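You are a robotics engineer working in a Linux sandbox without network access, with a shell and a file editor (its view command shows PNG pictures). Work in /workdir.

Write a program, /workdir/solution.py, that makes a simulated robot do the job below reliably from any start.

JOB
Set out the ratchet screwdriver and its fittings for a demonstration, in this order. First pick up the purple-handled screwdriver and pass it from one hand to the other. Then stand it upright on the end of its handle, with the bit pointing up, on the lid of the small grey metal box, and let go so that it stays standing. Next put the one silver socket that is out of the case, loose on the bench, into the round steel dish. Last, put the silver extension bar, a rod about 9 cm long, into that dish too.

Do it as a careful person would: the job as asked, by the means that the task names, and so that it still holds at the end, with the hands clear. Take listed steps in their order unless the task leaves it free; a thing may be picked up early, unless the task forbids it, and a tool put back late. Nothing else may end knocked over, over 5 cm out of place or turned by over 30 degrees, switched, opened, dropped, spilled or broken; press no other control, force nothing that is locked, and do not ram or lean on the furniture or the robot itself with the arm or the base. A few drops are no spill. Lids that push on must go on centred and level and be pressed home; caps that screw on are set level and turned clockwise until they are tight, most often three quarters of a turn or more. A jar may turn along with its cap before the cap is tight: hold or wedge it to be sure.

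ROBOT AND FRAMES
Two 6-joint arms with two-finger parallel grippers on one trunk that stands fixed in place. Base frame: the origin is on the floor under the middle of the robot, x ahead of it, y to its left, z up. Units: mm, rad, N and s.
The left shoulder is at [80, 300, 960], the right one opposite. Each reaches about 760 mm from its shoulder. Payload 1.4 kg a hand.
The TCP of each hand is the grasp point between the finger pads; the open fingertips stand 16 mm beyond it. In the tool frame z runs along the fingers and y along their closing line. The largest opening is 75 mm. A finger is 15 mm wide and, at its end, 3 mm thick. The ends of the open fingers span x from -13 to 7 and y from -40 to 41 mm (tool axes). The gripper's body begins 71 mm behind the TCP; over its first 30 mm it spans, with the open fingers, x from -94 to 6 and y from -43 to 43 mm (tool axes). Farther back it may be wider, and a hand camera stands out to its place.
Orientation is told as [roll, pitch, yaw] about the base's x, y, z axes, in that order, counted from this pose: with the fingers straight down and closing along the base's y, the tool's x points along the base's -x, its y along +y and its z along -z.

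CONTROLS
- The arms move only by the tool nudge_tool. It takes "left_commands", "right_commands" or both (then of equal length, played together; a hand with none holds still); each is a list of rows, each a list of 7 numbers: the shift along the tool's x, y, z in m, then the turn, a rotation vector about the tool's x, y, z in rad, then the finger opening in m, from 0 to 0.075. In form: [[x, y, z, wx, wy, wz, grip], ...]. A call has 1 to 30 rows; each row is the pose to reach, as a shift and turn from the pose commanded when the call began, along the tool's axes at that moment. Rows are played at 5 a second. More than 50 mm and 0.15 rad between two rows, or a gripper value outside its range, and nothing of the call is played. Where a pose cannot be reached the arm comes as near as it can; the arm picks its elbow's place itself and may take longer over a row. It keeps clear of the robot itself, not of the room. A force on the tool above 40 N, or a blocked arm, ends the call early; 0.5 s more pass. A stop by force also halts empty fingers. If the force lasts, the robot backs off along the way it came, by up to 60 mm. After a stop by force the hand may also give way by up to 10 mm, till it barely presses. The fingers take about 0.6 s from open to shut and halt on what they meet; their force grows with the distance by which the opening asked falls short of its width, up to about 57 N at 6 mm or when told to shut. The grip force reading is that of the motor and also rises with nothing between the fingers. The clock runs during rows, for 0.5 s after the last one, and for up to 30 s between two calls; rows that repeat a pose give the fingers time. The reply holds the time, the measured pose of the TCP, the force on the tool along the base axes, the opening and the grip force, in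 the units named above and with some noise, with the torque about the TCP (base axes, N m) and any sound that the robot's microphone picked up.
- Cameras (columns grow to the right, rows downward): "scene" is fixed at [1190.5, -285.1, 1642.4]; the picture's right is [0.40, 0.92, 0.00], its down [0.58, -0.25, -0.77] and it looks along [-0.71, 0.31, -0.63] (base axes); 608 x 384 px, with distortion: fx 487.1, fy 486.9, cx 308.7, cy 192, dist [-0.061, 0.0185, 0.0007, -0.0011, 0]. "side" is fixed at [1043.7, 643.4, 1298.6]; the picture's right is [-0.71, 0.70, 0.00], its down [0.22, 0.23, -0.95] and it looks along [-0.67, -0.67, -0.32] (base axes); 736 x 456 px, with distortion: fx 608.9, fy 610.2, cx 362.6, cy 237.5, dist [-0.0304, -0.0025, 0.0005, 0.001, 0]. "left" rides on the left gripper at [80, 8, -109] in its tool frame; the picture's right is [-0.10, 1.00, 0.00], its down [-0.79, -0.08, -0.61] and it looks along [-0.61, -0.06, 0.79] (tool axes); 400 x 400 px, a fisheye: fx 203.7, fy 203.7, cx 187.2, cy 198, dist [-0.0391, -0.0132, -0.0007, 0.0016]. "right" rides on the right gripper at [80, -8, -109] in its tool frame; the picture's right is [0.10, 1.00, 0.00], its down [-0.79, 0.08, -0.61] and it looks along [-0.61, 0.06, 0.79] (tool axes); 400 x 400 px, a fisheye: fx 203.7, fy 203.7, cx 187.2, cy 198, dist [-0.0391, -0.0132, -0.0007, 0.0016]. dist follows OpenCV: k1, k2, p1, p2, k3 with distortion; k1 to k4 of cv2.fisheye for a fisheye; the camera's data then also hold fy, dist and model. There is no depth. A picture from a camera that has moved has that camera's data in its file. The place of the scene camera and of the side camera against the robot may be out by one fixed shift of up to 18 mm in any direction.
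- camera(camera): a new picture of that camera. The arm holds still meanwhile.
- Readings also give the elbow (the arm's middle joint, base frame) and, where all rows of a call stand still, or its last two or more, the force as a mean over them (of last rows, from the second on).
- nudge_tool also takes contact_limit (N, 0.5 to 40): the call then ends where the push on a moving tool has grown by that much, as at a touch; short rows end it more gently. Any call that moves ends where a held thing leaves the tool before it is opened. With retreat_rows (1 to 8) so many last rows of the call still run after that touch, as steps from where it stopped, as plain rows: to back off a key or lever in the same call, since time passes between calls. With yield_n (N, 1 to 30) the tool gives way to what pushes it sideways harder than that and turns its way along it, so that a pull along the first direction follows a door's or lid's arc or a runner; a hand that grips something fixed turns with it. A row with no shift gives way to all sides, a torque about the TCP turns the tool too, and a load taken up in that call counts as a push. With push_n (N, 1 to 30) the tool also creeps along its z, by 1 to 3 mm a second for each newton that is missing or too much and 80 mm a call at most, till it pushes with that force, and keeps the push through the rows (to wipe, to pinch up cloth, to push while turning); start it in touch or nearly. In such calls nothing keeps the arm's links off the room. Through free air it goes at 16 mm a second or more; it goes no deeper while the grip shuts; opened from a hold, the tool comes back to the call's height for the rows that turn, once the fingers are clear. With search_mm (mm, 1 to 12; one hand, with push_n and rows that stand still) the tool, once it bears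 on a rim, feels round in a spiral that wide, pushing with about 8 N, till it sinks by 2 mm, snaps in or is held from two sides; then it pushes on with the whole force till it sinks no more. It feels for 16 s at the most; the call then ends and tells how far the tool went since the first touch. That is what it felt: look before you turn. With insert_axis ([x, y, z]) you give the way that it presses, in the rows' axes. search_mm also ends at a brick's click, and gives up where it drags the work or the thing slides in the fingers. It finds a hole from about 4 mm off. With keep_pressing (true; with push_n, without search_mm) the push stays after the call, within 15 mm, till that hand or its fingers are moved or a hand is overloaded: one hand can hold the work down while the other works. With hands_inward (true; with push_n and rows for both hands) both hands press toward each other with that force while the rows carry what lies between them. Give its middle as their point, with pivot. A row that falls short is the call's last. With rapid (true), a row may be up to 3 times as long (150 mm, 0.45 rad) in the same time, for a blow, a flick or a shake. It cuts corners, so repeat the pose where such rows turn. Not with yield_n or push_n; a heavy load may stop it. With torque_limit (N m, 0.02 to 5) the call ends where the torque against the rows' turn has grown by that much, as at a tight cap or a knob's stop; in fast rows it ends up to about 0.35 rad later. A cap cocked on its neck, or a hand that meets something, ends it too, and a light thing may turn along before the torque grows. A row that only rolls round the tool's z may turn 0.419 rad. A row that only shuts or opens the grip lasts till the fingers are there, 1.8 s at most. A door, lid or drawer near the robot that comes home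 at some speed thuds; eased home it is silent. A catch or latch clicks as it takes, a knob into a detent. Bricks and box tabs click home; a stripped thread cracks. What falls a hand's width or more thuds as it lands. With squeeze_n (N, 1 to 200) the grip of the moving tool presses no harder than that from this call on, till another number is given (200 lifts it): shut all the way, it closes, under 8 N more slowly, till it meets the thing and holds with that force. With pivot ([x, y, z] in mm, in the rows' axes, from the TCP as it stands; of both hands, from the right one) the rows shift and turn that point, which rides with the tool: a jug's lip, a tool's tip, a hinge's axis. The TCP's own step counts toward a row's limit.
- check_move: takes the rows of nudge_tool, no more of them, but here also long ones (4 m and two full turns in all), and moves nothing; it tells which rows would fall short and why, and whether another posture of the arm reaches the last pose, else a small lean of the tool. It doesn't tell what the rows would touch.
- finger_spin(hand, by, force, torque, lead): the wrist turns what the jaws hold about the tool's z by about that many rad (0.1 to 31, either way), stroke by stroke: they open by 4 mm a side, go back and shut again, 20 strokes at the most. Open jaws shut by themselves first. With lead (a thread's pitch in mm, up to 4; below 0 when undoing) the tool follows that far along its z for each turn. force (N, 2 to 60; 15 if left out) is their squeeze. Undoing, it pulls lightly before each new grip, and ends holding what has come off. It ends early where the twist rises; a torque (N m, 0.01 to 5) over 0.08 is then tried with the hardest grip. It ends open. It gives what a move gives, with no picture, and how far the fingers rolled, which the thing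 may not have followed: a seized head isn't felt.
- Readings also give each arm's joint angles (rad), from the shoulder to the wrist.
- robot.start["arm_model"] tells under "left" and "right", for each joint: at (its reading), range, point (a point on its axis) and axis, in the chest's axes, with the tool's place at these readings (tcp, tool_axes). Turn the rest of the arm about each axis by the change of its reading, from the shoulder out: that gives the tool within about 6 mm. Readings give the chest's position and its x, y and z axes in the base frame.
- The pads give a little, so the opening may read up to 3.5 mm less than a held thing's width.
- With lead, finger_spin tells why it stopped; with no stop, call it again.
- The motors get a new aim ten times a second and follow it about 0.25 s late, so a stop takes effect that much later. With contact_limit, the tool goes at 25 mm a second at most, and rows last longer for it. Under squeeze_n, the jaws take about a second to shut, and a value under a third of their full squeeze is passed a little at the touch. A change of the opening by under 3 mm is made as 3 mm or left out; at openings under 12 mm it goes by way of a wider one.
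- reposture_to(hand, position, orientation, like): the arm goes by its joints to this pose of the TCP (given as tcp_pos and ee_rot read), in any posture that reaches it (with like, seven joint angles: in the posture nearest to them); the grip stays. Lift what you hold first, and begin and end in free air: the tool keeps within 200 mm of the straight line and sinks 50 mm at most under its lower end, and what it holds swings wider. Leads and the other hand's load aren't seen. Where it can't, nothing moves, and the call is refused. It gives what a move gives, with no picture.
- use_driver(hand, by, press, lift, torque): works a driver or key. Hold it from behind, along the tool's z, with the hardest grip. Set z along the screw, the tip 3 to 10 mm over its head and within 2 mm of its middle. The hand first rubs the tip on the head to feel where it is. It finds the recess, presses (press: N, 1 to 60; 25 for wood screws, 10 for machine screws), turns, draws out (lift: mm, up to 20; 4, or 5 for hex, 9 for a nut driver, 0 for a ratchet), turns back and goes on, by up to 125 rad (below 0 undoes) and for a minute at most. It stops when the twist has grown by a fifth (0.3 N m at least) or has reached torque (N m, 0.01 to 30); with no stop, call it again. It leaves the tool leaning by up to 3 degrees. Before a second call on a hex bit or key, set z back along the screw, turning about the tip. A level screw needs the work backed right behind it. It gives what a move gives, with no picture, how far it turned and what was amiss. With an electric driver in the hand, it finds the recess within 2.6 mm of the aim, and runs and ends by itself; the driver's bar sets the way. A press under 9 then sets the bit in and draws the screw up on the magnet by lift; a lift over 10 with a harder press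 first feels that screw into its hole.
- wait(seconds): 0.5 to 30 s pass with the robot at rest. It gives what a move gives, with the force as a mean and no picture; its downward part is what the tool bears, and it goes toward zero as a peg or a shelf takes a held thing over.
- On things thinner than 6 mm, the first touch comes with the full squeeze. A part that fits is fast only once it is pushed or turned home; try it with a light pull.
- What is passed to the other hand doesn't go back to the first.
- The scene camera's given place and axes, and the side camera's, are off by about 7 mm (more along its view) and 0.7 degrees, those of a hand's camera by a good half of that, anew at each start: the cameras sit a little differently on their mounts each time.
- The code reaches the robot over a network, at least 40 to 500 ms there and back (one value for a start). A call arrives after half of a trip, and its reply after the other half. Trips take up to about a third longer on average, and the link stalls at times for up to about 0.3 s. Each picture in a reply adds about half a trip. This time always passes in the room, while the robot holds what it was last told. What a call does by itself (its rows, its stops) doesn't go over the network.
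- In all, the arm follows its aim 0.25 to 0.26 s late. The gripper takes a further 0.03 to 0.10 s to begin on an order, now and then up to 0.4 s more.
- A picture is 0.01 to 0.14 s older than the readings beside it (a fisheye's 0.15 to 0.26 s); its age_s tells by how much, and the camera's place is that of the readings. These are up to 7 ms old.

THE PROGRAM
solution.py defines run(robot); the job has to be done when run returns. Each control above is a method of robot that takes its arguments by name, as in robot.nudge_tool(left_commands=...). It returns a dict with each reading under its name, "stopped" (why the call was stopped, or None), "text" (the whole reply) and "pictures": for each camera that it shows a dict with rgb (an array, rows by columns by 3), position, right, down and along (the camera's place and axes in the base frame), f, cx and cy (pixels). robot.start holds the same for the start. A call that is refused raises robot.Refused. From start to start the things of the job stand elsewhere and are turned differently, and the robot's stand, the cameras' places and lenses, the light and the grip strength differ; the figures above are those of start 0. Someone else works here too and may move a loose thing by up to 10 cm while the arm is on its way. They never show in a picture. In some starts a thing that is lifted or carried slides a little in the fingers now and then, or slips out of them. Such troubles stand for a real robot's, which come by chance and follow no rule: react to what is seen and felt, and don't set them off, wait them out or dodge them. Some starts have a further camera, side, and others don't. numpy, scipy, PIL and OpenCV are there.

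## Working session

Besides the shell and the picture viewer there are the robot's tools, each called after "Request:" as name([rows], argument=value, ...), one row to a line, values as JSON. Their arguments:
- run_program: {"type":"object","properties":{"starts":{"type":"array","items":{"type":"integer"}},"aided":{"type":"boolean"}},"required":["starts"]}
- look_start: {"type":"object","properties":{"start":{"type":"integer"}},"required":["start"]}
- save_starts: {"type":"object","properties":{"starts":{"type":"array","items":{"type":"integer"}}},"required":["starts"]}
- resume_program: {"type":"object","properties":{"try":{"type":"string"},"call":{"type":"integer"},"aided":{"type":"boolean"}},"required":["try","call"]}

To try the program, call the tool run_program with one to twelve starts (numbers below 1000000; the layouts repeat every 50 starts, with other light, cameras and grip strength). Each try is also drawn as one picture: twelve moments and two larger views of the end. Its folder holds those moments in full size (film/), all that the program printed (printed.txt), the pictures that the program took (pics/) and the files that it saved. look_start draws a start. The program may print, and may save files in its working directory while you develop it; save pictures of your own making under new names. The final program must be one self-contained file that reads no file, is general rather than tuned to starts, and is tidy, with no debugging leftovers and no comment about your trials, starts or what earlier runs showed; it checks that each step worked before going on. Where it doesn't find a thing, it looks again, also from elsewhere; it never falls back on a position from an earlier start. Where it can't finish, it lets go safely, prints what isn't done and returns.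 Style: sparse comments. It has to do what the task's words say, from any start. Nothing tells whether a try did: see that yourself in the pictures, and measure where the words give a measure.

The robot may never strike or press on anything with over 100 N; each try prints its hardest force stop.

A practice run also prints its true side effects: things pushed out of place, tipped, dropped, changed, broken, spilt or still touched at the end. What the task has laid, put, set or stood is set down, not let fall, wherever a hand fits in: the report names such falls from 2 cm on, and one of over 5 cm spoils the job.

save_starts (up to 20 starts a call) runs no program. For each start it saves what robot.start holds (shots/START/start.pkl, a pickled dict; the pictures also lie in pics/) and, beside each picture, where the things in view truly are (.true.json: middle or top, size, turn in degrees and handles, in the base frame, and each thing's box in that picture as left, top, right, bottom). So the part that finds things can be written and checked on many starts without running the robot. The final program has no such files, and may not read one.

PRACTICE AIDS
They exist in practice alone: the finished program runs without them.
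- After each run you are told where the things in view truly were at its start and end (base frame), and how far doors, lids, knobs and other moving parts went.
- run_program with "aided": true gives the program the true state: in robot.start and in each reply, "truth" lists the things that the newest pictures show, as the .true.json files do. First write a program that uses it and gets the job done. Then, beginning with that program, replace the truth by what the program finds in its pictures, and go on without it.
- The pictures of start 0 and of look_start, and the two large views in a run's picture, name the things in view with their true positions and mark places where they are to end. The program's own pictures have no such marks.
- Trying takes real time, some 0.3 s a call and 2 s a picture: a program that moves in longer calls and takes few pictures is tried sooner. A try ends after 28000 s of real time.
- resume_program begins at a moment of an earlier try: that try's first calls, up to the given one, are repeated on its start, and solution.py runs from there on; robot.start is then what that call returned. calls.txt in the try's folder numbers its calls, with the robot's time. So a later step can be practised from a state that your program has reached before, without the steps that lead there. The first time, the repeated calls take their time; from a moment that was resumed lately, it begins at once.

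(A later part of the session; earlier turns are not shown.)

```bash
cd /workdir; cat src/70_job.py
```

```text
# ---------------------------------------------------------------- the job

PARK = {hand: facing([330, 330 * SIDE[hand], 1090], -0.35 * SIDE[hand], 0.6) for hand in HANDS}
SURVEY = [(470, 150), (620, 130), (470, 400), (650, 350), (480, -30), (400, 560)]


class Job(Rig):
    def __init__(self, robot):
        super().__init__(robot)
        self.use = None  # what the thing in hand is grasped for
        self.passed = False
        self.spots = None
        self.moved, self.missing = set(), set()  # things just seen at a new place, or not found at theirs
        self.before, self.delivered = {}, set()  # how the dish looked before a thing was picked; things let go in it
        self.misses = dict.fromkeys(OUTLINES, 0)
        for camera, picture in robot.start['pictures'].items():
            self.look(camera, OUTLINES if camera in self.fixed else (), OUTLINES, picture)

    def begin(self):
        for hand in HANDS:
            tool = self.world.tool(hand)
            self.slide(hand, shifted(tool, [-8, 0, max(1015 - tool[2, 3], 0)]), 25)
        self.take_stock()
        for name in OUTLINES:
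            if name not in self.world.things:
                self.find(name)

    def take_stock(self):
        for hand in HANDS:
            self.park(hand)
        for camera in self.fixed:
            self.look(camera, OUTLINES, OUTLINES)
        for hand in HANDS:
            self.look(hand, OUTLINES, OUTLINES, afresh=True)

    def park(self, hand):
        if apart_by(self.world.tool(hand), PARK[hand]) > 25:
            self.travel(hand, PARK[hand])
        if hand in self.upset:
            self.realign(hand)

    def glance(self, name, cameras):
        return any([name in self.look(camera, {'box', 'dish', name}, {name}) for camera in cameras])

    def find(self, name):
        """Look for a thing from afar, then from one place over the bench after another."""
        world = self.world
        moved, self.moved = self.moved, set()
        if name in moved or self.glance(name, self.fixed):
            return
        free = [hand for hand in HANDS if not world.held_by(hand)]
        for hand in free:
            self.park(hand)
        if self.glance(name, free + self.fixed):
            return
        for x, y in SURVEY:
            for hand in free:
                target = np.array([x, y * SIDE[hand], BENCH])
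                tool, cost = plan_view(world, hand, target, bearing(hand, target), 260, 0.8)
                if cost < 100:
                    self.travel(hand, tool)
                    seen = name in self.look(hand, OUTLINES, {name})
                    self.park(hand)
                    if seen:
                        return
        world.blanks[name].clear()
        if not self.glance(name, free + self.fixed) and name not in world.things:
            raise Trouble(f'the {name} is not to be found')

    def recall(self, name):
        """Check on a thing that a hand may well be hiding."""
        if not self.glance(name, self.fixed) and name not in self.world.things:
            self.find(name)

    def miss(self, name, what):
        self.misses[name] += 1
        self.missing.add(name)
        self.world.blanks[name].append(self.world.thing(name)[:2, 3])
        raise Trouble(what)

    def confirm(self, name, *groups):
        """Make sure that a thing is where it was, with one group of cameras after another till it is seen."""
        world = self.world
        before = world.thing(name)
        seen = any(any([name in self.look(camera, OUTLINES, {name}) for camera in group]) for group in groups)
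        if not seen and self.misses[name] < 3:
            self.miss(name, f'the {name} is not seen where it was')
        after = world.thing(name)
        if np.linalg.norm(after[:3, 3] - before[:3, 3]) > 18 or abs(after[:3, 2] @ before[:3, 2]) < 0.96:
            self.moved = {name}
            raise Trouble(f'the {name} is seen to lie elsewhere')

    def feasible(self, plan, what):
        """The plan's choice; without one, the thing in hand is to be laid down and taken anew."""
        choice, cost = plan
        if cost >= 100:
            self.use = None
            raise Trouble(f'there is no room to {what}')
        return choice

    def pick(self, hand, name, use):
        world = self.world
        self.park(OTHER[hand])
        self.clasp(hand, OPENING[name])
        choice = self.feasible(plan_grasp(world, hand, name, use), f'take the {name}')
        axis = world.thing(name)[:3, 2]

        def hold(height):
            T = world.thing(name)
            return backed(grasp(name, T, choice * [1, 1, 1, T[:3, 2] @ axis]), height)

        self.travel(hand, hold(60), name)
        self.confirm(name, [hand], self.fixed if self.misses[name] > 1 else ())
        self.slide(hand, hold(42), within=4)
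        for height, within in ((26, 2.5), (9, 2)):
            self.slide(hand, hold(height), 10, within)
            self.confirm(name, [hand], self.fixed, [OTHER[hand]])
        self.slide(hand, hold(0), 6, 1.3, 3)
        self.seize(hand, name, use)
        self.slide(hand, backed(world.tool(hand), 60), within=8)
        self.feel(hand, name)

    def seize(self, hand, name, use):
        self.clasp(hand, 0)
        if not WIDTHS[name][0] < self.world.opening[hand] < WIDTHS[name][1]:
            self.clasp(hand, OPENING[name])
            self.miss(name, f'the {hand} hand has missed the {name}')
        self.world.grip(name, hand)
        self.delivered.discard(name)
        self.use = use

    def feel(self, hand, name):
        """See how the thing sits in the fingers now."""
        self.world.loosen(name, 3, 5)
        return name in self.look(hand, OUTLINES)

    def release(self, hand, name, opening, rest):
        self.world.put(name, rest, doubt(3, 3))
        self.clasp(hand, opening)

    def relay(self, hand, name, taker, use):
        """Lay the thing down where the taker can get at it."""
        world = self.world
        self.park(OTHER[hand])
        choice = self.feasible(plan_relay(world, hand, name, taker, use), f'lay the {name} down')
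        self.travel(hand, backed(on_bench(world, name, choice)[0], 60))
        self.feel(hand, name)
        tool, rest = on_bench(world, name, choice)
        self.slide(hand, backed(tool, 20), within=3)
        self.lower(hand, tool)
        self.release(hand, name, OPENING[name], rest)
        self.slide(hand, backed(world.tool(hand), 60))
        self.look(hand, OUTLINES, {name})

    def hand_over(self):
        world = self.world
        self.park(TAKER)
        self.clasp(TAKER, WIDE)
        offer = self.feasible(plan_offer(world), 'offer the screwdriver')
        self.travel(GIVER, offer)
        self.slide(GIVER, offer, within=4)
        self.feel(GIVER, 'driver')

        def hold(back):
            choice = self.feasible(plan_take(world), 'take over the screwdriver')
            return second_hold(world, world.tool(GIVER), choice) @ pose(-back * Z)

        self.travel(TAKER, hold(80), 'driver')
        for back, step, within in ((40, 12, 2.5), (0, 12, 2.5), (0, 6, 1.5)):
            if 'driver' not in self.look(TAKER, OUTLINES) and back:
                raise Trouble('the second hand does not see the screwdriver')
            self.slide(TAKER, hold(back), step, within)
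        self.seize(TAKER, 'driver', 'stand')
        self.clasp(GIVER, 46)
        self.passed = True
        self.slide(GIVER, world.tool(GIVER) @ pose(-80 * Z))
        self.clasp(GIVER, WIDE)
        self.slide(TAKER, shifted(world.tool(TAKER), 15 * Z), within=6)
        self.feel(TAKER, 'driver')

    def stand(self):
        world = self.world
        self.park(GIVER)
        self.recall('box')
        spot, yaw = self.feasible(plan_stand(world, self.spots), 'stand the screwdriver')

        def upright(height):
            return plumb(world, lid_point(world, spot) + height * Z, yaw)

        self.travel(TAKER, upright(45), 'box')
        self.slide(TAKER, upright(35), within=4)
        self.feel(TAKER, 'driver')
        for angle, height in ((1.0, 20), (2.1, 10), (1.57, 4)):
            tool, cost = plan_view(world, GIVER, lid_point(world, spot) + 90 * Z, yaw + angle, 240, 0.3)
            if cost < 100:
                self.travel(GIVER, tool)
            self.confirm('box', [GIVER], self.fixed, [TAKER])
            self.slide(TAKER, upright(height), 6, 1.2)
        world.loosen('driver', 2, 3)
        if not any('driver' in self.look(hand, OUTLINES) for hand in (GIVER, TAKER)):
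            raise Trouble('the screwdriver is not seen over the box')
        self.slide(TAKER, upright(3), 3, 0.8)
        self.slide(TAKER, upright(-1), 1.5)
        for _ in range(3):
            self.slide(TAKER, plumb(world, world.thing('driver')[:3, 3], yaw), 2, 0.7, 3)
            self.look(GIVER, OUTLINES)
            T = world.thing('driver')
            if np.hypot(*T[:2, 2]) < np.radians(1.5) and T[2, 3] < LID + 4:
                break
            self.slide(TAKER, upright(0), 2)
        else:
            raise Trouble('the screwdriver does not come to stand upright')
        self.release(TAKER, 'driver', WIDE, pose([*T[:2, 3], LID], aligning(T[:3, 2], Z) @ T[:3, :3]))
        self.slide(TAKER, withdrawn(world.tool(TAKER)), 8)
        if not self.glance('driver', HANDS) and not self.glance('driver', self.fixed):
            world.forget('driver')

    def standing(self):
        world = self.world
        if 'driver' in world.holder or 'driver' not in world.things:
            return False
        T = world.thing('driver')
        return T[2, 2] > 0.98 and distance('box', world.thing('box'), T[:3, 3] - 15 * Z) < 0

    def set_driver(self):
        world = self.world
        self.spots = self.spots or plan_spots(world)
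        for _ in range(10):
            hand, use = (TAKER, 'stand') if self.passed else (GIVER, 'offer')
            if 'driver' not in world.holder:
                self.find('driver')
                if self.standing():
                    return
                if plan_grasp(alone(world, hand), hand, 'driver', use)[1] >= 100:
                    costs = {h: plan_grasp(alone(world, h), h, 'driver', None)[1] + 60 * (h != hand) for h in HANDS}
                    hand, use = min(costs, key=costs.get), None
                self.pick(hand, 'driver', use)
            elif self.use == 'offer':
                self.hand_over()
            elif self.use == 'stand':
                self.stand()
                if self.standing():
                    return
            else:
                self.relay(world.holder['driver'], 'driver', hand, use)
        raise Trouble('the screwdriver cannot be taken the right way')

    def deliver(self, hand, name):
        world = self.world
        self.park(OTHER[hand])
        self.recall('dish')
        choice = self.feasible(plan_release(world, hand, name), 'reach the dish')
        self.travel(hand, backed(over_dish(world, name, choice)[0], 50), 'dish')
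        world.loosen(name, 3, 5)
        self.confirm('dish', [*self.fixed, OTHER[hand], hand])
        choice = self.feasible(plan_release(world, hand, name), 'reach the dish')
        self.travel(hand, backed(over_dish(world, name, choice)[0], 30), 'dish')
        self.slide(hand, backed(over_dish(world, name, choice)[0], 18), 10, 4)
        self.look(hand, OUTLINES)
        self.lower(hand, over_dish(world, name, choice)[0])
        rest = world.thing(name)
        rest[2, 3] = DISH_FLOOR + RESTS[name]
        self.release(hand, name, LETTING_GO[name], rest)
        self.delivered.add(name)
        self.slide(hand, backed(world.tool(hand), 60), 10)

    def dish_pictures(self):
        """The detail inside the dish for each camera that sees it, with the hands parked."""
        for hand in HANDS:
            self.park(hand)
        for cameras in (self.fixed, HANDS):
            pictures = {camera: (self.view.detail(self.world.thing('dish')), self.world.thing('dish'))
                        for camera in cameras if 'dish' in self.look(camera, {'box', 'dish'})}
            if pictures:
                break
        return pictures

    def stowed(self, name):
        """Whether a thing that has left the hand is in the dish: new detail shows there, and it lies nowhere else."""
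        delivered, before = name in self.delivered, self.before.get(name)
        if before is None or (name in self.world.things and not delivered):
            return False
        new = any(novelty(*before[camera], *now) > 0.06 for camera, now in self.dish_pictures().items() if camera in before)
        return (new and delivered) or (not self.glance(name, [*self.fixed, *HANDS]) and (new or delivered))

    def stow(self, name):
        world = self.world
        for _ in range(8):
            hand = world.holder.get(name)
            if hand and self.use == 'dish':
                self.deliver(hand, name)
            elif hand:
                self.relay(hand, name, OTHER[hand], None)
            elif self.stowed(name):
                return
            else:
                if name not in self.before:
                    self.before[name] = self.dish_pictures()
                self.find(name)
                _, hand, direct = plan_stow(world, name)
                if not hand:
                    self.miss(name, f'neither hand can get at the {name}')
                self.pick(hand, name, 'dish' if direct else None)
        raise Trouble(f'the {name} does not get into the dish')

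    def clear(self):
        """Draw the empty hands back from whatever they are at, and park them."""
        world = self.world
        for hand in HANDS:
            tool = world.tool(hand)
            if world.held_by(hand) or apart_by(tool, PARK[hand]) < 25:
                continue
            self.clasp(hand, self.gape[hand])
            ways = [backed(tool, 55), withdrawn(tool), tool @ pose(-70 * Z)]
            paths = [twisted(tool, np.linspace(0, twist_to(tool, way), 4)[1:, None]) for way in ways]
            costs = [sum(strain(world, hand, [T], world.opening[hand])[0] for T in path) for path in paths]
            if min(costs) < 1000:
                self.slide(hand, ways[np.argmin(costs)])
        for hand in HANDS:
            if not world.held_by(hand):
                self.park(hand)

    def finish(self):
        """Check with the hands clear that the screwdriver still stands."""
        self.clear()
        if not self.glance('driver', [*HANDS, *self.fixed]):
            self.world.forget('driver')
        if not self.standing():
            self.set_driver()
            self.clear()

    def abandon(self):
        for name, hand in list(self.world.holder.items()):
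            self.relay(hand, name, hand, None)
        self.clear()

    def persist(self, step, *arguments):
        """Try a step until it works, and tell whether it did."""
        for attempt in range(12):
            try:
                if attempt:
                    self.clear()
                while self.missing:
                    name = self.missing.pop()
                    if name not in self.world.holder:
                        self.world.forget(name)
                if attempt % 4 == 3 and not self.world.holder:
                    self.take_stock()
                step(*arguments)
                return True
            except (Trouble, self.robot.Refused) as trouble:
                print(f'Trouble: {trouble}.')
        return False


def novelty(old, dish_then, new, dish_now):
    """How strongly some patch differs between two pictures of the inside of the dish, if that has stayed in place."""
    if np.linalg.norm(dish_now[:3, 3] - dish_then[:3, 3]) > 10:
        return 0.0
    near = np.ones((3, 3))
    excess = np.maximum(new - cv2.dilate(old, near), cv2.erode(old, near) - new)
    return cv2.GaussianBlur(excess.clip(0), (0, 0), 3).max()


def run(robot):
    job = Job(robot)
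    steps = [('finding the things', job.begin),
             ('passing the screwdriver and standing it on the box', job.set_driver),
             ('putting the socket in the dish', job.stow, 'socket'),
             ('putting the extension bar in the dish', job.stow, 'bar'),
             ('leaving the screwdriver standing with the hands clear', job.finish)]
    while steps and job.persist(*steps[0][1:]):
        steps.pop(0)
    if steps:
        job.persist(job.abandon)
        print('Not done: ' + '; '.join(step[0] for step in steps) + '.')
    else:
        print('Done.')
```

```bash
cd /workdir; cat src/60_rig.py src/40_world.py
```

```text
# ---------------------------------------------------------------- moving and looking

WIDTHS = dict(driver=(25, 36), socket=(13.5, 27), bar=(5.5, 13.5))


class Rig:
    def __init__(self, robot):
        self.robot, self.world = robot, World()
        self.world.read(robot.start)
        self.fixed = [name for name in robot.start['pictures'] if name not in HANDS]
        self.aim = {hand: forward(hand, self.world.joints[hand]) for hand in HANDS}
        self.lag = {hand: np.zeros(6) for hand in HANDS}
        self.jaws, self.gape = dict.fromkeys(HANDS, WIDE), dict.fromkeys(HANDS, WIDE)
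        self.upset = set()
        self.reply, self.view = robot.start, None

    def note(self, hand, reply):
        self.reply = reply
        self.world.read(reply)
        halted = reply['stopped'] or ('out of reach' in reply['text'] and 'out of reach')
        for arm in HANDS:
            if reply['stopped'] or (halted and arm == hand):
                self.aim[arm] = forward(arm, self.world.joints[arm])
                self.upset.add(arm)
            self.lag[arm] = np.clip(inverse(arm, self.aim[arm]) - self.world.joints[arm], -0.09, 0.09)
        for name, holder in list(self.world.holder.items()):
            if self.jaws[holder] == 0 and self.world.opening[holder] < WIDTHS[name][0] - 2:
                self.world.forget(name)
                raise Trouble(f'the {name} has left the {holder} hand')
        if halted:
            raise Trouble(f'the {hand} arm was halted: {halted}')

    def play(self, hand, poses):
        poses = np.concatenate([poses, poses[-1:], poses[-1:]])
        for batch in np.array_split(poses, np.ceil(len(poses) / 30)):
            steps = inv(self.aim[hand]) @ batch
            rows = np.c_[steps[:, :3, 3] / 1000, Rotation.from_matrix(steps[:, :3, :3]).as_rotvec(),
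                         np.full(len(batch), self.jaws[hand] / 1000)]
            reply = self.robot.nudge_tool(**{hand + '_commands': rows.tolist()})
            self.aim[hand] = batch[-1]
            self.note(hand, reply)

    def command(self, hand, q):
        """The joint angles to ask for, so that the arm comes to rest at these readings."""
        asked = q + self.lag[hand]
        asked += max(LOWEST[2] - 0.03 - asked[2], 0) * np.array([0, -0.5, 1, -0.5, 0, 0])
        return np.clip(asked, LOWEST - 0.05, HIGHEST + 0.05)

    def travel(self, hand, tool, near=None):
        """Go to a tool pose round whatever is in the way."""
        way = route(self.world, hand, self.world.solve(hand, tool), self.world.opening[hand], near)
        stops = [inverse(hand, self.aim[hand])] + [self.command(hand, q) for q in way]
        fine = forward(hand, np.vstack([np.linspace(a, b, 200) for a, b in zip(stops, stops[1:])]))
        steps = inv(fine[:-1]) @ fine[1:]
        effort = np.maximum(np.linalg.norm(steps[:, :3, 3], axis=1) / 30,
                            Rotation.from_matrix(steps[:, :3, :3]).magnitude() / 0.1).cumsum()
        share = np.linspace(0, 1, 3 + int(1.25 * effort[-1]))[1:]
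        share -= 0.25 * np.sin(2 * np.pi * share) / (2 * np.pi)
        self.play(hand, fine[1:][np.searchsorted(effort, share * effort[-1]).clip(max=len(effort) - 1)])

    def slide(self, hand, tool, step=14, within=np.inf, tries=4):
        """Go straight to a tool pose, and correct until it is reached within so many mm."""
        for _ in range(tries):
            twist = twist_to(self.aim[hand], forward(hand, self.command(hand, self.world.solve(hand, tool))))
            count = 1 + int(max(np.linalg.norm(twist[:3]) / step, np.linalg.norm(twist[3:]) / 0.07))
            self.play(hand, twisted(self.aim[hand], np.linspace(0, twist, count + 1)[1:]))
            if apart_by(self.world.tool(hand), tool) < within:
                return

    def lower(self, hand, tool):
        """Go down to a tool pose and never back up, since the joints' friction makes that jerky."""
        for _ in range(3):
            self.slide(hand, tool, 5)
            if self.world.tool(hand)[2, 3] < tool[2, 3] + 1.5:
                return

    def clasp(self, hand, opening):
        self.jaws[hand], self.gape[hand] = opening, opening or self.gape[hand]
        self.play(hand, self.aim[hand][None])

    def realign(self, hand):
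        """Make the robot's commanded pose the known one again; the hand must be in free air."""
        T = self.aim[hand]
        self.upset.discard(hand)
        angles = Rotation.from_matrix(T[:3, :3] * [-1, 1, -1]).as_euler('xyz')
        try:
            reply = self.robot.reposture_to(hand=hand, position=T[:3, 3].tolist(), orientation=angles.tolist(),
                                            like=list(self.reply[hand + '_joint angles']))
        except self.robot.Refused:
            return
        self.note(hand, reply)

    def look(self, camera, names, search=(), picture=None, afresh=False):
        """Take a picture and tell which of these things it shows; those in search may be anywhere."""
        world = self.world
        view = self.view = View(camera, picture or self.robot.camera(camera=camera)['pictures'][camera])
        if not view.usable:
            return set()
        if camera in HANDS and world.opening[camera] > WIDE - 1:
            world.calibrate(view)
        if afresh and len(world.things) > 1:
            world.register(view)
        seen = {name for name in OUTLINES if name in names and (name in search or name in world.things)
                and world.locate(view, name, name in search)}
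        world.screen(view)
        if camera in self.fixed:
            world.brinks[camera] = view.brink()
        return seen


def apart_by(A, B):
    twist = twist_to(A, B)
    return max(np.linalg.norm(twist[:3]), 100 * np.linalg.norm(twist[3:]))

# ---------------------------------------------------------------- what is known

PLAY, DRIFT = np.radians([0.15, 0.15])
DOUBTS = {'scene eye': doubt([11, 11, 14], 0.6), 'side eye': doubt([11, 11, 14], 0.6)}
ZEROING = {}
for _hand in HANDS:
    DOUBTS[_hand] = np.diag(np.radians([0.4, 0.3, 0.3, 2.8, 1.5, 2.1]) ** 2)
    DOUBTS[_hand + ' play'] = PLAY ** 2 * np.eye(6)
    DOUBTS[_hand + ' base'] = doubt([2, 2, 1.5], 0.2)
    DOUBTS[_hand + ' eye'] = doubt([2.5, 2.5, 4.8], 0.35)
    # The joints' errors are known to shift the tool little at the arm's home pose.
    ZEROING[_hand] = rates(_hand, inverse(_hand, facing([300, 300 * SIDE[_hand], 885], 0, 0))) * np.repeat([-0.91, 0], 3)
LEAN = np.array([-1.7, 0.5, 1.4, 0, -0.01, 0])
COMPASS = np.vstack([Z, about(Z, np.arange(72) * np.pi / 36) @ X])
SLOT = {name: slice(6 * i, 6 * i + 6) for i, name in enumerate([*DOUBTS, *OUTLINES])}
SLANT = dict(driver=2.5, socket=4, bar=3, dish=0.6, box=0.6, fingers=0.5)
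MATCH = dict(driver=0.4, socket=0.42, bar=0.42, dish=0.5, box=0.48)


class World:
    """Kalman filter over the errors of the joints and cameras and the poses of the things."""

    def __init__(self):
        self.state = np.zeros(6 * len(SLOT))
        self.spread = np.zeros((len(self.state),) * 2)
        for name, block in DOUBTS.items():
            self.spread[SLOT[name], SLOT[name]] = block
        self.joints, self.sag, self.opening = {}, {}, {}
        self.things, self.holder, self.merit, self.brinks = {}, {}, {}, {}
        self.blanks = {name: [] for name in OUTLINES}  # places where a thing seemed to be and was not

    def read(self, reply):
        for hand in HANDS:
            axes = Rotation.from_euler('xyz', reply[hand + '_ee_rot']).as_matrix() * [-1, 1, -1]
            q = inverse(hand, pose(reply[hand + '_tcp_pos'], axes))
            moved = np.abs(q - self.joints.get(hand, q))
            play, keep = SLOT[hand + ' play'], np.ones(len(self.state))
            keep[play] = np.exp(-moved / 0.05)
            self.state *= keep
            self.spread *= np.outer(keep, keep)
            self.spread[play, play] += np.diag(1 - keep[play] ** 2) * PLAY ** 2
            self.spread[SLOT[hand], SLOT[hand]] += np.diag(moved) * DRIFT ** 2
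            self.joints[hand], self.opening[hand] = q, reply[hand + '_grip_width']
            self.sag[hand] = DROOP - SOFTNESS * rates(hand, q, HEFT)[:, 2]

    def errors(self, hand, state=None):
        """How an arm's base is displaced, and how far its joints stand from their readings."""
        state = self.state if state is None else state
        fixed, base = state[..., SLOT[hand]], pose(BASES[hand])
        footing = twisted(base, LEAN + state[..., SLOT[hand + ' base']] + fixed @ ZEROING[hand]) @ inv(base)
        return footing, fixed + state[..., SLOT[hand + ' play']] + self.sag[hand]

    def frames(self, hand, q, state=None):
        footing, offset = self.errors(hand, state)
        return [footing @ T for T in links(hand, q + offset)]

    def solve(self, hand, tool):
        """The joint readings at which the tool truly has this pose."""
        footing, offset = self.errors(hand)
        return inverse(hand, inv(footing) @ tool) - offset

    def tool(self, hand, state=None):
        return self.frames(hand, self.joints[hand], state)[3]

    def balls(self, hand, q=None, opening=None):
        frames = self.frames(hand, self.joints[hand] if q is None else q)
        return [(apply(frames[link], balls[:, :3]), balls[:, 3])
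                for link, balls in arm_parts(self.opening[hand] if opening is None else opening)]

    def camera(self, view, state):
        T, error = view.stated, state[..., SLOT[view.name + ' eye']]
        if view.name in HANDS:
            T = self.tool(view.name, state) @ inv(forward(view.name, self.joints[view.name])) @ T
        return T @ pose(error[..., :3], turn(error[..., 3:]))

    def thing(self, name, state=None):
        T = twisted(self.things[name], (self.state if state is None else state)[..., SLOT[name]])
        return self.tool(self.holder[name], state) @ T if name in self.holder else T

    def held_by(self, hand):
        return next((name for name, holder in self.holder.items() if holder == hand), None)

    def in_hand(self, name):
        return twisted(self.things[name], self.state[SLOT[name]])

    def forget(self, name):
        for record in (self.things, self.holder, self.merit):
            record.pop(name, None)
        self.state[SLOT[name]] = self.spread[SLOT[name]] = self.spread[:, SLOT[name]] = 0

    def put(self, name, T, spread):
        self.forget(name)
        self.things[name], self.spread[SLOT[name], SLOT[name]] = T, spread

    def grip(self, name, hand):
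        """The pads centre the thing's axis between them."""
        T = inv(self.tool(hand)) @ self.thing(name)
        along, flat = T[:3, 3] @ T[:3, 2], unit(T[:3, 2] * [1, 0, 1])
        place = (T[:3, 3] - along * T[:3, 2]) * [1, 0, 1] + along * flat
        self.put(name, pose(place, aligning(T[:3, 2], flat) @ T[:3, :3]), doubt(0.5, 1.0))
        self.holder[name] = hand
        self.loosen(name, 3, 4)

    def loosen(self, name, shift, degrees):
        """Allow for a slide between the pads."""
        lever = np.eye(6)
        lever[:3, 3:] = -skew(self.in_hand(name)[:3, 3])
        self.spread[SLOT[name], SLOT[name]] += lever @ doubt([shift, 0, shift], [0, degrees, 0]) @ lever.T

    def expect(self, view, name, where):
        """The pose at which something should appear, its change with the state, and its spread."""
        states = self.state + np.vstack([0 * self.state, 1e-4 * np.eye(len(self.state))])
        cameras = self.camera(view, states)
        view.camera = cameras[0]
        T = cameras[0] @ inv(cameras) @ where(states)
        turns = Rotation.from_matrix(T[1:, :3, :3] @ T[0, :3, :3].T).as_rotvec()
        change = np.c_[T[1:, :3, 3] - T[0, :3, 3], turns].T / 1e-4
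        return T[0], change, change @ self.spread @ change.T + fit_noise(view, name, T[0])

    def measure(self, view, name, where, start=None, limit=12):
        prior, change, spread = self.expect(view, name, where)
        T, information, match = view.fit(OUTLINES.get(name, fingers_outline), prior, spread,
                                         prior if start is None else start, limit)
        gain = self.spread @ change.T @ inv(spread)
        self.state += gain @ twist_to(prior, T)
        self.spread -= gain @ (spread - inv(inv(spread) + information)) @ gain.T
        return match

    def calibrate(self, view):
        trial = copy.deepcopy(self)
        view.cover([])
        if trial.measure(view, 'fingers', lambda state: trial.tool(view.name, state)) > 0.5:
            vars(self).update(vars(trial))

    def screen(self, view, name=None, T=None):
        """Mask the arms and the other things: those that may hide the thing at T, or for a search all of them."""
        view.camera = self.camera(view, self.state)
        groups = [(centres, radii + (1.5 if hand == view.name else 18 if T is None else 4)) for hand in HANDS
                  for centres, radii in self.balls(hand)]
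        things = [(apply(self.thing(other), points), np.full(len(points), 5.0))
                  for other in self.things if other != name for points in skin(other)]
        if T is None:
            return view.cover(groups + things)
        own = apply(T, np.vstack(skin(name)))
        depth = np.linalg.norm(own - view.eye, axis=1).mean()
        sight = (np.vstack([own, view.eye]) @ COMPASS.T).min(0) + 4
        view.cover([group for group in groups if np.linalg.norm(group[0] - view.eye, axis=1).min() < depth]
                   + [group for group in things if ((group[0] @ COMPASS.T).max(0) > sight).all()])

    def attempt(self, view, name, start=None):
        """A copy of the world with the thing fitted, where it is expected or from another start."""
        trial = copy.deepcopy(self)

        def where(state):
            return trial.thing(name, state)

        if start is not None:
            if name in self.things:
                prior, _, spread = self.expect(view, name, where)
                start = pose(start[:3, 3], nearest_axes(name, start, prior))
                away = twist_to(prior, start)
            if name not in self.things or away @ inv(spread + doubt(3, 3)) @ away > 16:
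                trial.put(name, start, doubt([30, 30, 0.6], [0.4, 0.4, 20]))
        self.screen(view, name, trial.thing(name) if start is None else start)
        return trial.measure(view, name, where, start, 24 if start is None else 9), trial

    def locate(self, view, name, search):
        """Refine the thing's pose from a picture, or find it anew on the bench; tell how well it matched."""
        match, best = self.attempt(view, name) if name in self.things else (0.0, None)
        if name in self.holder:
            slid = copy.deepcopy(self)
            slid.loosen(name, 9, 12)
            rival, trial = slid.attempt(view, name)
            if rival > max(match + 0.05, MATCH[name] + 0.08):
                match, best = rival, trial
        elif search:
            match, best = self.search(view, name, match) or (match, best)
        if match <= MATCH[name]:
            return 0.0
        vars(self).update(vars(best))
        return match

    def search(self, view, name, match):
        """The best fit anywhere on the bench, if it beats what speaks for the thing's known place."""
        view.camera = self.camera(view, self.state)
        area, starts, found, leader = AREA, [], None, MATCH[name] + 0.2
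        spot = self.thing(name)[:2, 3] if name in self.things else np.zeros(2)
        known = self.merit.get(name, 0) + 0.05
        if match > MATCH[name]:
            area, leader = np.clip(spot + [[-170], [170]], *AREA), match + 0.4
        elif name in self.things and view.trace(OUTLINES[name], self.thing(name))[4] < 0.7:
            leader = max(leader, known)
        elif name == 'socket' and name in self.things:
            starts = [(0.25, T) for T in resting(name, *spot, 0)]
        self.screen(view, name)
        brink = max([view.brink(), *(x for camera, x in self.brinks.items() if camera != view.name)])
        for mark, start in view.scan(name, area, brink) + starts:
            rival, trial = self.attempt(view, name, start)
            merit = rival + 0.4 * mark - 0.08 * (name == 'socket' and start[2, 2] < 0.5)
            merit -= 0.3 * (1 - view.trace(OUTLINES[name], start)[4])
            merit -= 0.2 * any(np.linalg.norm(start[:2, 3] - blank) < 30 for blank in self.blanks[name])
            if rival > MATCH[name] and merit > max(leader, known * (np.linalg.norm(start[:2, 3] - spot) > 170)):
                leader, found = merit, (rival, trial)
                trial.merit[name] = merit
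        return found

    def register(self, view):
        """Guess afresh how a hand is turned: so that the things' colours fall inside their outlines in its picture."""
        hand, slot, rng = view.name, SLOT[view.name], np.random.default_rng(0)
        self.state[slot] = self.spread[slot] = self.spread[:, slot] = 0
        view.camera = self.camera(view, self.state)
        view.cover(self.balls(hand))
        prior = DOUBTS[hand]
        best, scatter = np.zeros((1, 6)), 2 * prior
        for count, width in ((5000, 4), (1500, 3), (800, 2), (800, 2)):
            states = np.tile(self.state, (count, 1))
            states[:, slot] = rng.multivariate_normal(best[0], scatter, count)
            moves = view.camera @ inv(self.camera(view, states))
            score = sum(view.contrast(name, self.thing(name), moves, width) for name in self.things)
            score -= 0.006 * (states[:, slot] ** 2 / np.diag(prior)).sum(1)
            best = states[np.argsort(-score)[:25], slot]
            scatter = np.cov(best.T) + 0.1 * scatter
        axes = rates(hand, self.joints[hand])[:, 3:].T
        gain = prior @ axes.T @ inv(axes @ prior @ axes.T + np.radians(1) ** 2 * np.eye(3)) @ axes
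        self.state[slot], self.spread[slot, slot] = gain @ best[0], prior - gain @ prior


def fit_noise(view, name, T):
    """What a fit may be out by, however sharp the edges: most of all in depth and in slant."""
    arm = T[:3, 2] * (65 if name == 'driver' else 0)
    sight = T[:3, 3] + arm - view.eye
    along = np.outer(unit(sight), unit(sight))
    noise, lever = doubt(0.4, 0.2), np.eye(6)
    noise[:3, :3] += sight @ sight * (0.012 ** 2 * along + (0.6 / view.lens['f']) ** 2 * (np.eye(3) - along))
    noise[3:, 3:] += np.radians(SLANT[name]) ** 2 * (np.eye(3) - along)
    lever[:3, 3:] = skew(arm)
    return lever @ noise @ lever.T


def nearest_axes(name, T, reference):
    """Of the axes that show the thing as T does, those nearest to the reference's."""
    if name == 'box':
        return T[:3, :3] @ about(Z, np.pi * (T[:3, 0] @ reference[:3, 0] < 0))
    axis = T[:3, 2] * (-1 if name == 'socket' and T[:3, 2] @ reference[:3, 2] < 0 else 1)
    return aligning(reference[:3, 2], axis) @ reference[:3, :3]
```

```bash
cd /workdir; cat src/30_view.py; cat dev/debug.py dev/opt_drop.py dev/opt_noside.py
```

```text
# ---------------------------------------------------------------- pictures

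AREA = np.array([[280, -700], [920, 500]])
# Seen from above: height, half length, half width, corner radius, gap to the plain bench around it.
MARKS = dict(box=(LID, 60, 40, 4, 4), dish=(DISH_RIM, 75, 75, 75, 4), socket=(BENCH + 20, 9, 9, 9, 9),
             bar=(BENCH + 6, 44, 5, 2, 7), driver=(BENCH + 16, 50, 14, 6, 10))


def resting(name, x, y, yaw):
    """The ways in which a thing seen at this spot can rest on the bench."""
    if name == 'driver':
        return [lying(x - 57 * np.cos(yaw), y - 57 * np.sin(yaw), BENCH + 14.5, yaw, 0.03)]
    if name == 'bar':
        return [lying(x, y, BENCH + 5.8, a, -0.03) for a in (yaw, yaw + np.pi)]
    if name == 'socket':
        return [pose([x, y, BENCH + 12.5])] + [lying(x, y, BENCH + 9, a) for a in np.arange(4) * np.pi / 4]
    return [pose([x, y, BENCH], about(Z, yaw))]


def sample(image, uv):
    flat = uv.reshape(-1, uv.shape[-2], 2).astype(np.float32)
    values = cv2.remap(image, flat, None, cv2.INTER_LINEAR, borderMode=cv2.BORDER_REPLICATE)
    return values.reshape(uv.shape[:-1] + image.shape[2:])


def blur(jacobian):
    """By what factor an edge is less certain for being so close that a shape's own error shows."""
    return np.hypot(0.95, 0.5 * np.linalg.norm(jacobian[:, :3], axis=1))


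class View:
    def __init__(self, name, picture):
        self.name, self.lens = name, picture
        axes = np.array([picture['right'], picture['down'], picture['along']]).T
        self.stated = pose(picture['position'], Rotation.from_matrix(axes).as_matrix())
        self.camera = self.stated
        self.rgb = cv2.GaussianBlur(picture['rgb'].astype(np.float32), (0, 0), 0.6)
        r, g, b = np.log(self.rgb + 8).transpose(2, 0, 1)
        v, u = np.indices(g.shape)
        self.field = (np.hypot(u - picture['cx'], v - picture['cy']) < 207) | (picture['model'] != 'fisheye')
        self.cover([])
        warm = r - b
        wood = (warm > 0.25) & (r > g) & (g > b) & (g > np.log(60)) & (self.rgb[..., 0] < 250)
        self.usable = wood.mean() > 0.04 or name in HANDS
        tan, tint, light = (np.median(c[wood]) if wood.any() else 0.0 for c in (warm, g - (r + b) / 2, g))
        metal = np.clip((tan - warm - 0.04) / 0.3, 0, 1)
        purple = np.clip((np.minimum(r, b + 0.1) - g + tint - 0.1) / 0.25, 0, 1)
        striped = cv2.dilate(purple, cv2.getStructuringElement(cv2.MORPH_ELLIPSE, (7, 7)))
        self.colours = np.dstack([striped, metal * (1 - purple), purple, light - g]).astype(np.float32)

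    @property
    def eye(self):
        return self.camera[:3, 3]

    def project(self, points):
        x, y, z = np.moveaxis((points - self.eye) @ self.camera[:3, :3], -1, 0)
        k = self.lens['dist']
        if self.lens['model'] == 'fisheye':
            r = np.maximum(np.hypot(x, y), 1e-9)
            t = np.minimum(np.arctan2(r, z), 1.5)
            scale = t * np.polyval([k[3], k[2], k[1], k[0], 1], t * t) / r
            u, v = x * scale, y * scale
        else:
            x, y = (np.clip(c / np.maximum(z, 1), -1.5, 1.5) for c in (x, y))
            r2 = x * x + y * y
            scale = np.polyval([k[4], k[1], k[0], 1], r2)
            u = x * scale + 2 * k[2] * x * y + k[3] * (r2 + 2 * x * x)
            v = y * scale + 2 * k[3] * x * y + k[2] * (r2 + 2 * y * y)
        return np.stack([self.lens['cx'] + self.lens['f'] * u, self.lens['cy'] + self.lens['fy'] * v], -1)

    def cover(self, groups):
        """Leave out of account what lies behind these convex groups of balls."""
        self.free = self.field.astype(np.float32)
        angle = np.arange(8) * np.pi / 4
        for centres, radii in groups:
            ahead = unit(centres - self.eye) @ self.camera[:3, 2] > 0.25
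            rims = np.c_[np.cos(angle), np.sin(angle)] @ self.camera[:3, :2].T * radii[ahead, None, None]
            if ahead.any():
                uv = self.project(centres[ahead, None] + rims).reshape(-1, 2)
                cv2.fillConvexPoly(self.free, cv2.convexHull(np.rint(uv).astype(np.int32)), 0)

    def shows(self, uv):
        inside = np.all((uv > 2) & (uv < np.array(self.free.shape[::-1]) - 3), -1)
        return inside & (sample(self.free, uv) > 0.9)

    def hues(self, x, y, z):
        """How metal, purple and dark these places are, and whether they are seen."""
        uv = self.project(np.stack(np.broadcast_arrays(x, y, z), -1))
        seen = self.shows(uv).astype(np.float32)
        return *np.moveaxis(sample(self.colours, uv)[..., METAL:], -1, 0) * seen, seen

    def brink(self):
        """Where the bench's near edge runs."""
        x, y = np.meshgrid(np.arange(AREA[0, 0], 390, 3.0), np.arange(*AREA[:, 1], 8.0), indexing='ij')
        metal, purple, dark, seen = self.hues(x, y, BENCH)
        plain = (seen * (metal + purple < 0.3) * (dark < 0.6)).sum(1)
        return x[(seen.sum(1) > 10) & (plain < 0.4 * seen.sum(1)), 0].max(initial=AREA[0, 0])

    def shaft(self, x, y):
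        """How plainly a shaft leads away from a handle at this spot, and its bearing."""
        yaw, run = np.arange(120)[:, None] * np.pi / 60, np.arange(85, 155, 7)
        left, middle, right = (self.hues(x + run * np.cos(yaw) - side * np.sin(yaw),
                                         y + run * np.sin(yaw) + side * np.cos(yaw), BENCH + 19) for side in (-25, 0, 25))
        line = (middle[0] - np.maximum(*(metal + purple + 1 - seen for metal, purple, _, seen in (left, right)))).mean(1)
        return line.max(), yaw[line.argmax(), 0]

    def scan(self, name, area, brink):
        """Likely resting poses of a thing, from its colour against the plain bench around it."""
        height, length, width, corner, gap = MARKS[name]
        cell = 4 if length > 55 else 2
        x, y = np.meshgrid(*(np.arange(low, high, cell, float) for low, high in area.T), indexing='ij')
        metal, purple, dark, seen = self.hues(x, y, height)
        seen *= x + (x - self.eye[0]) * (height - BENCH) / max(self.eye[2] - height, 1) > brink + 4
        span = int((np.hypot(length, width) + gap + 14) / cell)
        u, v = np.mgrid[-span:span + 1, -span:span + 1] * cell

        def mean(value, zone):
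            return cv2.filter2D(value, -1, zone / zone.sum(), borderType=cv2.BORDER_CONSTANT)

        yaws, scores = np.arange(18 if length != width else 1) * np.pi / 18, []
        for yaw in yaws:
            a, b = np.abs(u * np.cos(yaw) + v * np.sin(yaw)), np.abs(v * np.cos(yaw) - u * np.sin(yaw))
            out = np.hypot(np.maximum(a - length + corner, 0), np.maximum(b - width + corner, 0)) - corner
            around = (out > gap) & (out < gap + 14)
            share = mean(seen, around) + 0.01
            clutter = (mean((metal + purple) * seen, around) + 0.03) / share
            own = purple if name == 'driver' else metal * (seen if length < 45 else 0.4 + 0.6 * seen)
            scores.append(mean(own, out < 0) - clutter * (1 if length > 45 else 2))
        best, turned = np.max(scores, 0), yaws[np.argmax(scores, 0)]
        if name == 'socket':
            best = np.minimum(best, 3 * (cv2.dilate(dark, np.uint8(out < 0)) - mean(dark * seen, around) / share))
        reach = np.hypot(x - BASES['left'][0], np.abs(y) - BASES['left'][1])
        grazed = self.eye[2] - BENCH < 0.25 * np.hypot(x - self.eye[0], y - self.eye[1])
        best[(x < brink + 5) | (reach > 740 + 100 * (name == 'dish')) | grazed] = 0
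        found = []
        for _ in range(4):
            at = np.unravel_index(best.argmax(), best.shape)
            mark, yaw = best[at], turned[at]
            if name == 'driver':
                line, yaw = self.shaft(x[at], y[at])
                mark = min(mark, line)
            if mark > 0.2:
                found += [(mark, T) for T in resting(name, x[at], y[at], yaw)]
            best[np.hypot(x - x[at], y - y[at]) < length + 10] = 0
        return found

    def detail(self, dish):
        """The fine pattern of light and dark seen through the dish's opening."""
        x, y = np.mgrid[-66:67:2, -66:67:2]
        dark = sample(self.colours, self.project(np.dstack([x, y, 0 * x + DISH_RIM - BENCH]) + dish[:3, 3]))[..., DARK]
        return (cv2.GaussianBlur(dark, (0, 0), 0.8) - cv2.GaussianBlur(dark, (0, 0), 3)) * (np.hypot(x, y) < 66)

    def edges(self, uv, normal, colour, reach):
        """Place and weight of the edges that cross each normal, which points out of the thing."""
        steps = np.arange(-reach - 2.5, reach + 2.6, 0.5)
        line = uv[:, None] + steps[:, None] * normal[:, None]
        side = normal[:, None, ::-1] * [1, -1]
        rgb = sum(sample(self.rgb, line + k * side) for k in (-1, 0, 1)) / 3
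        change = rgb[:, 2:] - rgb[:, :-2]
        mean = change.mean(-1)
        size = np.sqrt(mean ** 2 + 3 * ((change - mean[..., None]) ** 2).sum(-1))
        before, here, after = size[:, 3:-5], size[:, 4:-4], size[:, 5:-3]
        peak = (here > before) & (here >= after)
        place = steps[5:-5] + 0.25 * (before - after) / np.minimum(before - 2 * here + after, -1e-6) * peak
        contrast = (here / (0.03 * rgb[:, 5:-5].mean(-1) + 1.5)) ** 2
        across = np.where(colour == STRIPED, 5, 2)[:, None, None]
        inner, outer = (sample(self.colours, line[:, 5:-5] + k * normal[:, None]) for k in (-2, across))
        step = (inner - outer)[np.arange(len(uv)), :, colour % ANY]
        faint, strong = np.clip(0.5 + 1.5 * step, 0.15, 1), np.clip(0.1 + 2 * step, 0.05, 1)
        match = np.choose(colour[:, None], [strong, faint, strong, strong, 0.7])
        return place, peak * match * contrast / (1 + contrast)

    def silhouette(self, outline, T):
        """The outline's points, their outward normals in the picture, and the colours expected inside."""
        rows = outline(apply(inv(T), self.eye[None])[0])
        points, tangent, inward = apply(T, rows[:, :3]), rows[:, 3:6] @ T[:3, :3].T, rows[:, 6:9] @ T[:3, :3].T
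        uv = self.project(points)
        normal = unit(self.project(points + 0.1 * tangent) - uv)[:, ::-1] * [1, -1]
        normal *= np.where(((self.project(points + 0.1 * inward) - uv) * normal).sum(1) > 0, -1, 1)[:, None]
        return points, normal, rows[:, 9].astype(int)

    def contrast(self, name, T, moves, width):
        """How much more of a thing's colour lies inside its outline than outside, after each of these moves."""
        points, normal, colour = self.silhouette(OUTLINES[name], T)
        uv, normal = self.project(apply(moves, points[colour != ANY])), normal[colour != ANY]
        hue = cv2.GaussianBlur(self.colours[..., PURPLE if name == 'driver' else METAL] * self.free, (0, 0), width / 2)
        inner, outer = uv - 0.7 * width * normal, uv + 1.3 * width * normal
        return ((sample(hue, inner) - sample(hue, outer)) * self.shows(outer)).sum(1) / max(len(normal), 1)

    def trace(self, outline, T):
        """Visible outline points with their normals, and how far a twist of T moves them along those."""
        points, normal, colour = self.silhouette(outline, T)
        uv = self.project(points)
        slide = np.stack([((self.project(points + 0.1 * axis) - uv) * normal).sum(1) * 10 for axis in np.eye(3)], 1)
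        seen = self.shows(uv)
        jacobian = np.hstack([slide, np.cross(points - T[:3, 3], slide)])
        return uv[seen], normal[seen], colour[seen], jacobian[seen], seen.mean()

    def fit(self, outline, prior, spread, start, limit):
        """Fit an outline to the picture's edges: its pose, the information gained, the share that matches."""
        rng = np.random.default_rng(0)
        firmness, T = inv(spread), start
        jacobian = self.trace(outline, T)[3]
        first = np.clip(2.5 * np.sqrt((jacobian @ spread * jacobian).sum(1).max(initial=0)), 4, limit)
        last = np.rint(2 * blur(jacobian).max(initial=1))
        for reach in [r for r in np.rint(first / [1, 2, 4, 8]) if r > last] + [last]:
            uv, normal, colour, jacobian, share = self.trace(outline, T)
            if share < 0.35:
                return T, np.zeros((6, 6)), 0.0
            place, weight = self.edges(uv, normal, colour, reach)
            away, gain, twist = twist_to(prior, T), 25 / len(uv), np.zeros(6)
            slack = blur(jacobian)[:, None]
            if reach > last:
                offsets = np.arange(-reach - 1, reach + 1.1, 0.5)
                table = (weight[:, None] * np.exp(-(place[:, None] - offsets[:, None]) ** 2 / 1.5 / slack[..., None] ** 2)).max(-1)
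                table[:, [0, -1]] = 0
                scatter = inv(firmness + jacobian.T @ jacobian / len(uv) * 12 / reach ** 2)
                for count in (2000, 600, 400, 300, 300):
                    tries = twist + rng.multivariate_normal(np.zeros(6), scatter, count) * rng.uniform(0.2, 1.4, (count, 1))
                    cell = np.clip(np.rint((tries @ jacobian.T - offsets[0]) * 2), 0, len(offsets) - 1).astype(int)
                    score = 3 * gain * table[np.arange(len(uv)), cell].sum(1)
                    score -= 0.5 * ((tries + away) @ firmness * (tries + away)).sum(1)
                    best = tries[np.argsort(-score)[:20]]
                    twist, scatter = best[0], 0.8 * np.cov(best.T) + 0.15 * scatter
            for width in (1.0, 0.8, 0.7, 0.7):
                moved = jacobian @ twist
                near = weight * np.exp(-0.5 * ((place - moved[:, None]) / (width * slack)) ** 2)
                chosen = np.arange(len(uv)), near.argmax(1)
                weighted = jacobian * near[chosen][:, None] * gain / (0.4 * slack) ** 2
                information = weighted.T @ jacobian
                twist = np.linalg.solve(information + firmness, weighted.T @ place[chosen] - firmness @ away)
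            T = twisted(T, twist)
        return T, information, float(near[chosen].mean())





# ================= dev-only logging =================
import pickle, time, traceback
np.set_printoptions(precision=1, suppress=True, linewidth=200)
_OPT={}
_NAMES={'box':'die-cast box','dish':'steel parts dish','socket':'thirteen millimetre socket','bar':'extension bar','driver':'ratchet screwdriver'}
def _truepose(name,T):
    n=_NAMES[name]
    if n not in T: return None
    t=T[n];c=np.array(t['centre'])
    if name=='box': return pose([*c[:2],900],about(Z,np.radians(t['yaw'])))
    if name=='dish': return pose([*c[:2],900])
    if name=='socket': return pose([*c[:2],np.mean(t['foot_top_z'])])
    if name=='bar': return pose(c)
    if 'cross-head bit' in T: d=unit(np.array(T['cross-head bit']['centre'])-c)
    elif 'ratchet collar' in T: d=unit(np.array(T['ratchet collar']['axis']))
    else: return None
    return pose(c-53.5*d,aligning(Z,d))
class _Spy:
    def __init__(s,robot):
        s.r=robot;s.start=dict(robot.start);s.start['pictures']={k:v for k,v in robot.start['pictures'].items() if k not in _OPT.get('drop',())};s.Refused=robot.Refused;s.log=[('start',{},dict(robot.start))];s.truth={t['name']:t for t in robot.start.get('truth',[])};s.t=0
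    def __getattr__(s,name):
        def call(**kw):
            try: r=getattr(s.r,name)(**kw)
            except s.Refused as e:
                print('   REFUSED',name,e);s.log.append((name,kw,str(e)));raise
            s.log.append((name,kw,dict(r)));s.t=r.get('time',s.t)
            if name=='camera': s.truth={t['name']:t for t in r.get('truth',[])}
            extra=[l for l in r['text'].split('\n') if l and not l.startswith(('time','left_','right_','chest','left joints','right joints','taken','stops so far'))]
            if extra or r['stopped']: print('   TEXT',r['stopped'],extra)
            return r
        return call
_depth=[0]
def _trace(cls,name):
    f=getattr(cls,name)
    def g(self,*a,**k):
        print(' '*_depth[0]+f'[{len(self.robot.log)-1} t{self.robot.t:.0f}] {name}',*[x for x in a if isinstance(x,str)])
        _depth[0]+=1
        try: return f(self,*a,**k)
        finally: _depth[0]-=1
    setattr(cls,name,g)
for _n,_f in list(vars(Job).items()):
    if callable(_f) and _n not in('__init__','persist','confirm','feel','park','glance','feasible','standing','miss'): _trace(Job,_n)
def _wrapmove(name):
    f=getattr(Rig,name)
    def g(self,hand,tool,*a,**k):
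        n=len(self.robot.log);r=f(self,hand,tool,*a,**k);e=twist_to(tool,self.world.tool(hand))
        print(' '*_depth[0]+f'. {name} {hand} x{len(self.robot.log)-n} to',tool[:3,3].round(),'err',e[:3],np.degrees(e[3:]),'lag',np.degrees(self.lag[hand]),'w',self.world.opening[hand],'F',np.array(self.reply[hand+'_wrist_force']).round());return r
    setattr(Rig,name,g)
_wrapmove('travel');_wrapmove('slide')
_clasp=Rig.clasp
def _g(self,hand,opening):
    _clasp(self,hand,opening);print(' '*_depth[0]+f'. clasp {hand} {opening:.0f} -> {self.world.opening[hand]}')
Rig.clasp=_g
_locate=World.locate;_seen={}
def _loc(self,view,name,search):
    m=_locate(self,view,name,search);_seen[name]=m;return m
World.locate=_loc
_look=Rig.look
def _g(self,camera,names,*a,**k):
    _seen.clear();t0=time.process_time();r=_look(self,camera,names,*a,**k);line=' '*_depth[0]+f'o {len(self.robot.log)-1} {camera}'
    for n,m in _seen.items():
        line+=f' | {n} {m:.2f}'
        if n in self.world.things:
            T=self.world.thing(n);U=_truepose(n,self.robot.truth)
            if U is None: line+=' @'+str(T[:3,3].round())
            else: line+=' '+str(T[:3,3]-U[:3,3])
            if n=='driver' and T[2,2]>.9: line+=' tilt'+str(np.degrees(T[:2,2]))+(' true'+str(np.degrees(U[:2,2]))+' z%.1f'%U[2,3] if U is not None else '')
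    print(line,'%.1fs'%(time.process_time()-t0));self.robot.worlds.append((len(self.robot.log)-1,camera,copy.deepcopy(vars(self.world))));return r
Rig.look=_g
def _wrapplan(name):
    f=globals()[name]
    def g(*a,**k):
        _depth[0]+=100
        try: r=f(*a,**k)
        finally: _depth[0]-=100
        if _depth[0]<100:
            with np.printoptions(precision=2): print(' '*_depth[0]+f'* {name}',*[(x[:3,3] if isinstance(x,np.ndarray) and x.shape==(4,4) else round(x,1) if isinstance(x,float) else x) for x in r])
        return r
    globals()[name]=g
for _n in [n for n in globals() if n.startswith('plan_')]: _wrapplan(_n)
_nov=novelty
def novelty(*a):
    r=_nov(*a);print(' '*_depth[0]+'* novelty %.3f'%r);return r
_ops=[];_main=[None];_in=[0]
def _wrapop(name):
    f=getattr(World,name)
    def g(self,*a):
        if _main[0] is None: _main[0]=self
        if self is _main[0] and not _in[0]: _ops.append((name,len(_spy[0].log)-1,[x.name if isinstance(x,View) else None if isinstance(x,dict) else x for x in a]))
        _in[0]+=1
        try: return f(self,*a)
        finally: _in[0]-=1
    setattr(World,name,g)
for _n in('read','calibrate','register','locate','grip','loosen','put','forget'): _wrapop(_n)
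_spy=[None]
_run=run
def run(robot):
    spy=_Spy(robot);spy.worlds=[];_spy[0]=spy;_main[0]=None;_ops.clear()
    import io,contextlib,sys
    buf=io.StringIO();real=sys.stdout
    try:
        with contextlib.redirect_stdout(buf):
            try: _run(spy)
            except Exception: print('CRASH',traceback.format_exc())
    finally:
        text=buf.getvalue();open('trace.txt','w').write(text)
        print('\n'.join(l for l in text.split('\n') if l.startswith(('Trouble','Not done','CRASH')) or 'REFUSED' in l)[:700]);print('calls',len(spy.log),'t',spy.t)
        if type(robot).__name__!='Fake': pickle.dump((spy.log,spy.worlds),open('log.pkl','wb'));pickle.dump(_ops,open('ops.pkl','wb'))

_travel0=Rig.travel;_play0=Rig.play;_ch={}
def _travel(self,hand,tool,*a,**k):
    if 'rng' not in _ch or _ch['job'] is not self:
        _ch.clear();_ch.update(job=self,rng=np.random.default_rng(int(abs(sum(self.robot.start['right_tcp_pos']))*10)),done=set())
    name=self.world.held_by(hand);key=(name,hand if name=='driver' else '')
    if name and key not in _ch['done']:
        _ch['done'].add(key);_ch['cut']=_ch['rng'].uniform(.15,.9)
    return _travel0(self,hand,tool,*a,**k)
def _play(self,hand,poses):
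    cut=_ch.pop('cut',None)
    if cut is None: return _play0(self,hand,poses)
    _play0(self,hand,poses[:max(1,int(cut*len(poses)))]);print('CHAOS drop',self.world.held_by(hand),self.world.tool(hand)[:3,3].round())
    self.jaws[hand]=60;_play0(self,hand,self.aim[hand][None]);self.jaws[hand]=0;_play0(self,hand,self.aim[hand][None])
Rig.travel=_travel;Rig.play=_play
_OPT['drop']=('side',)
```

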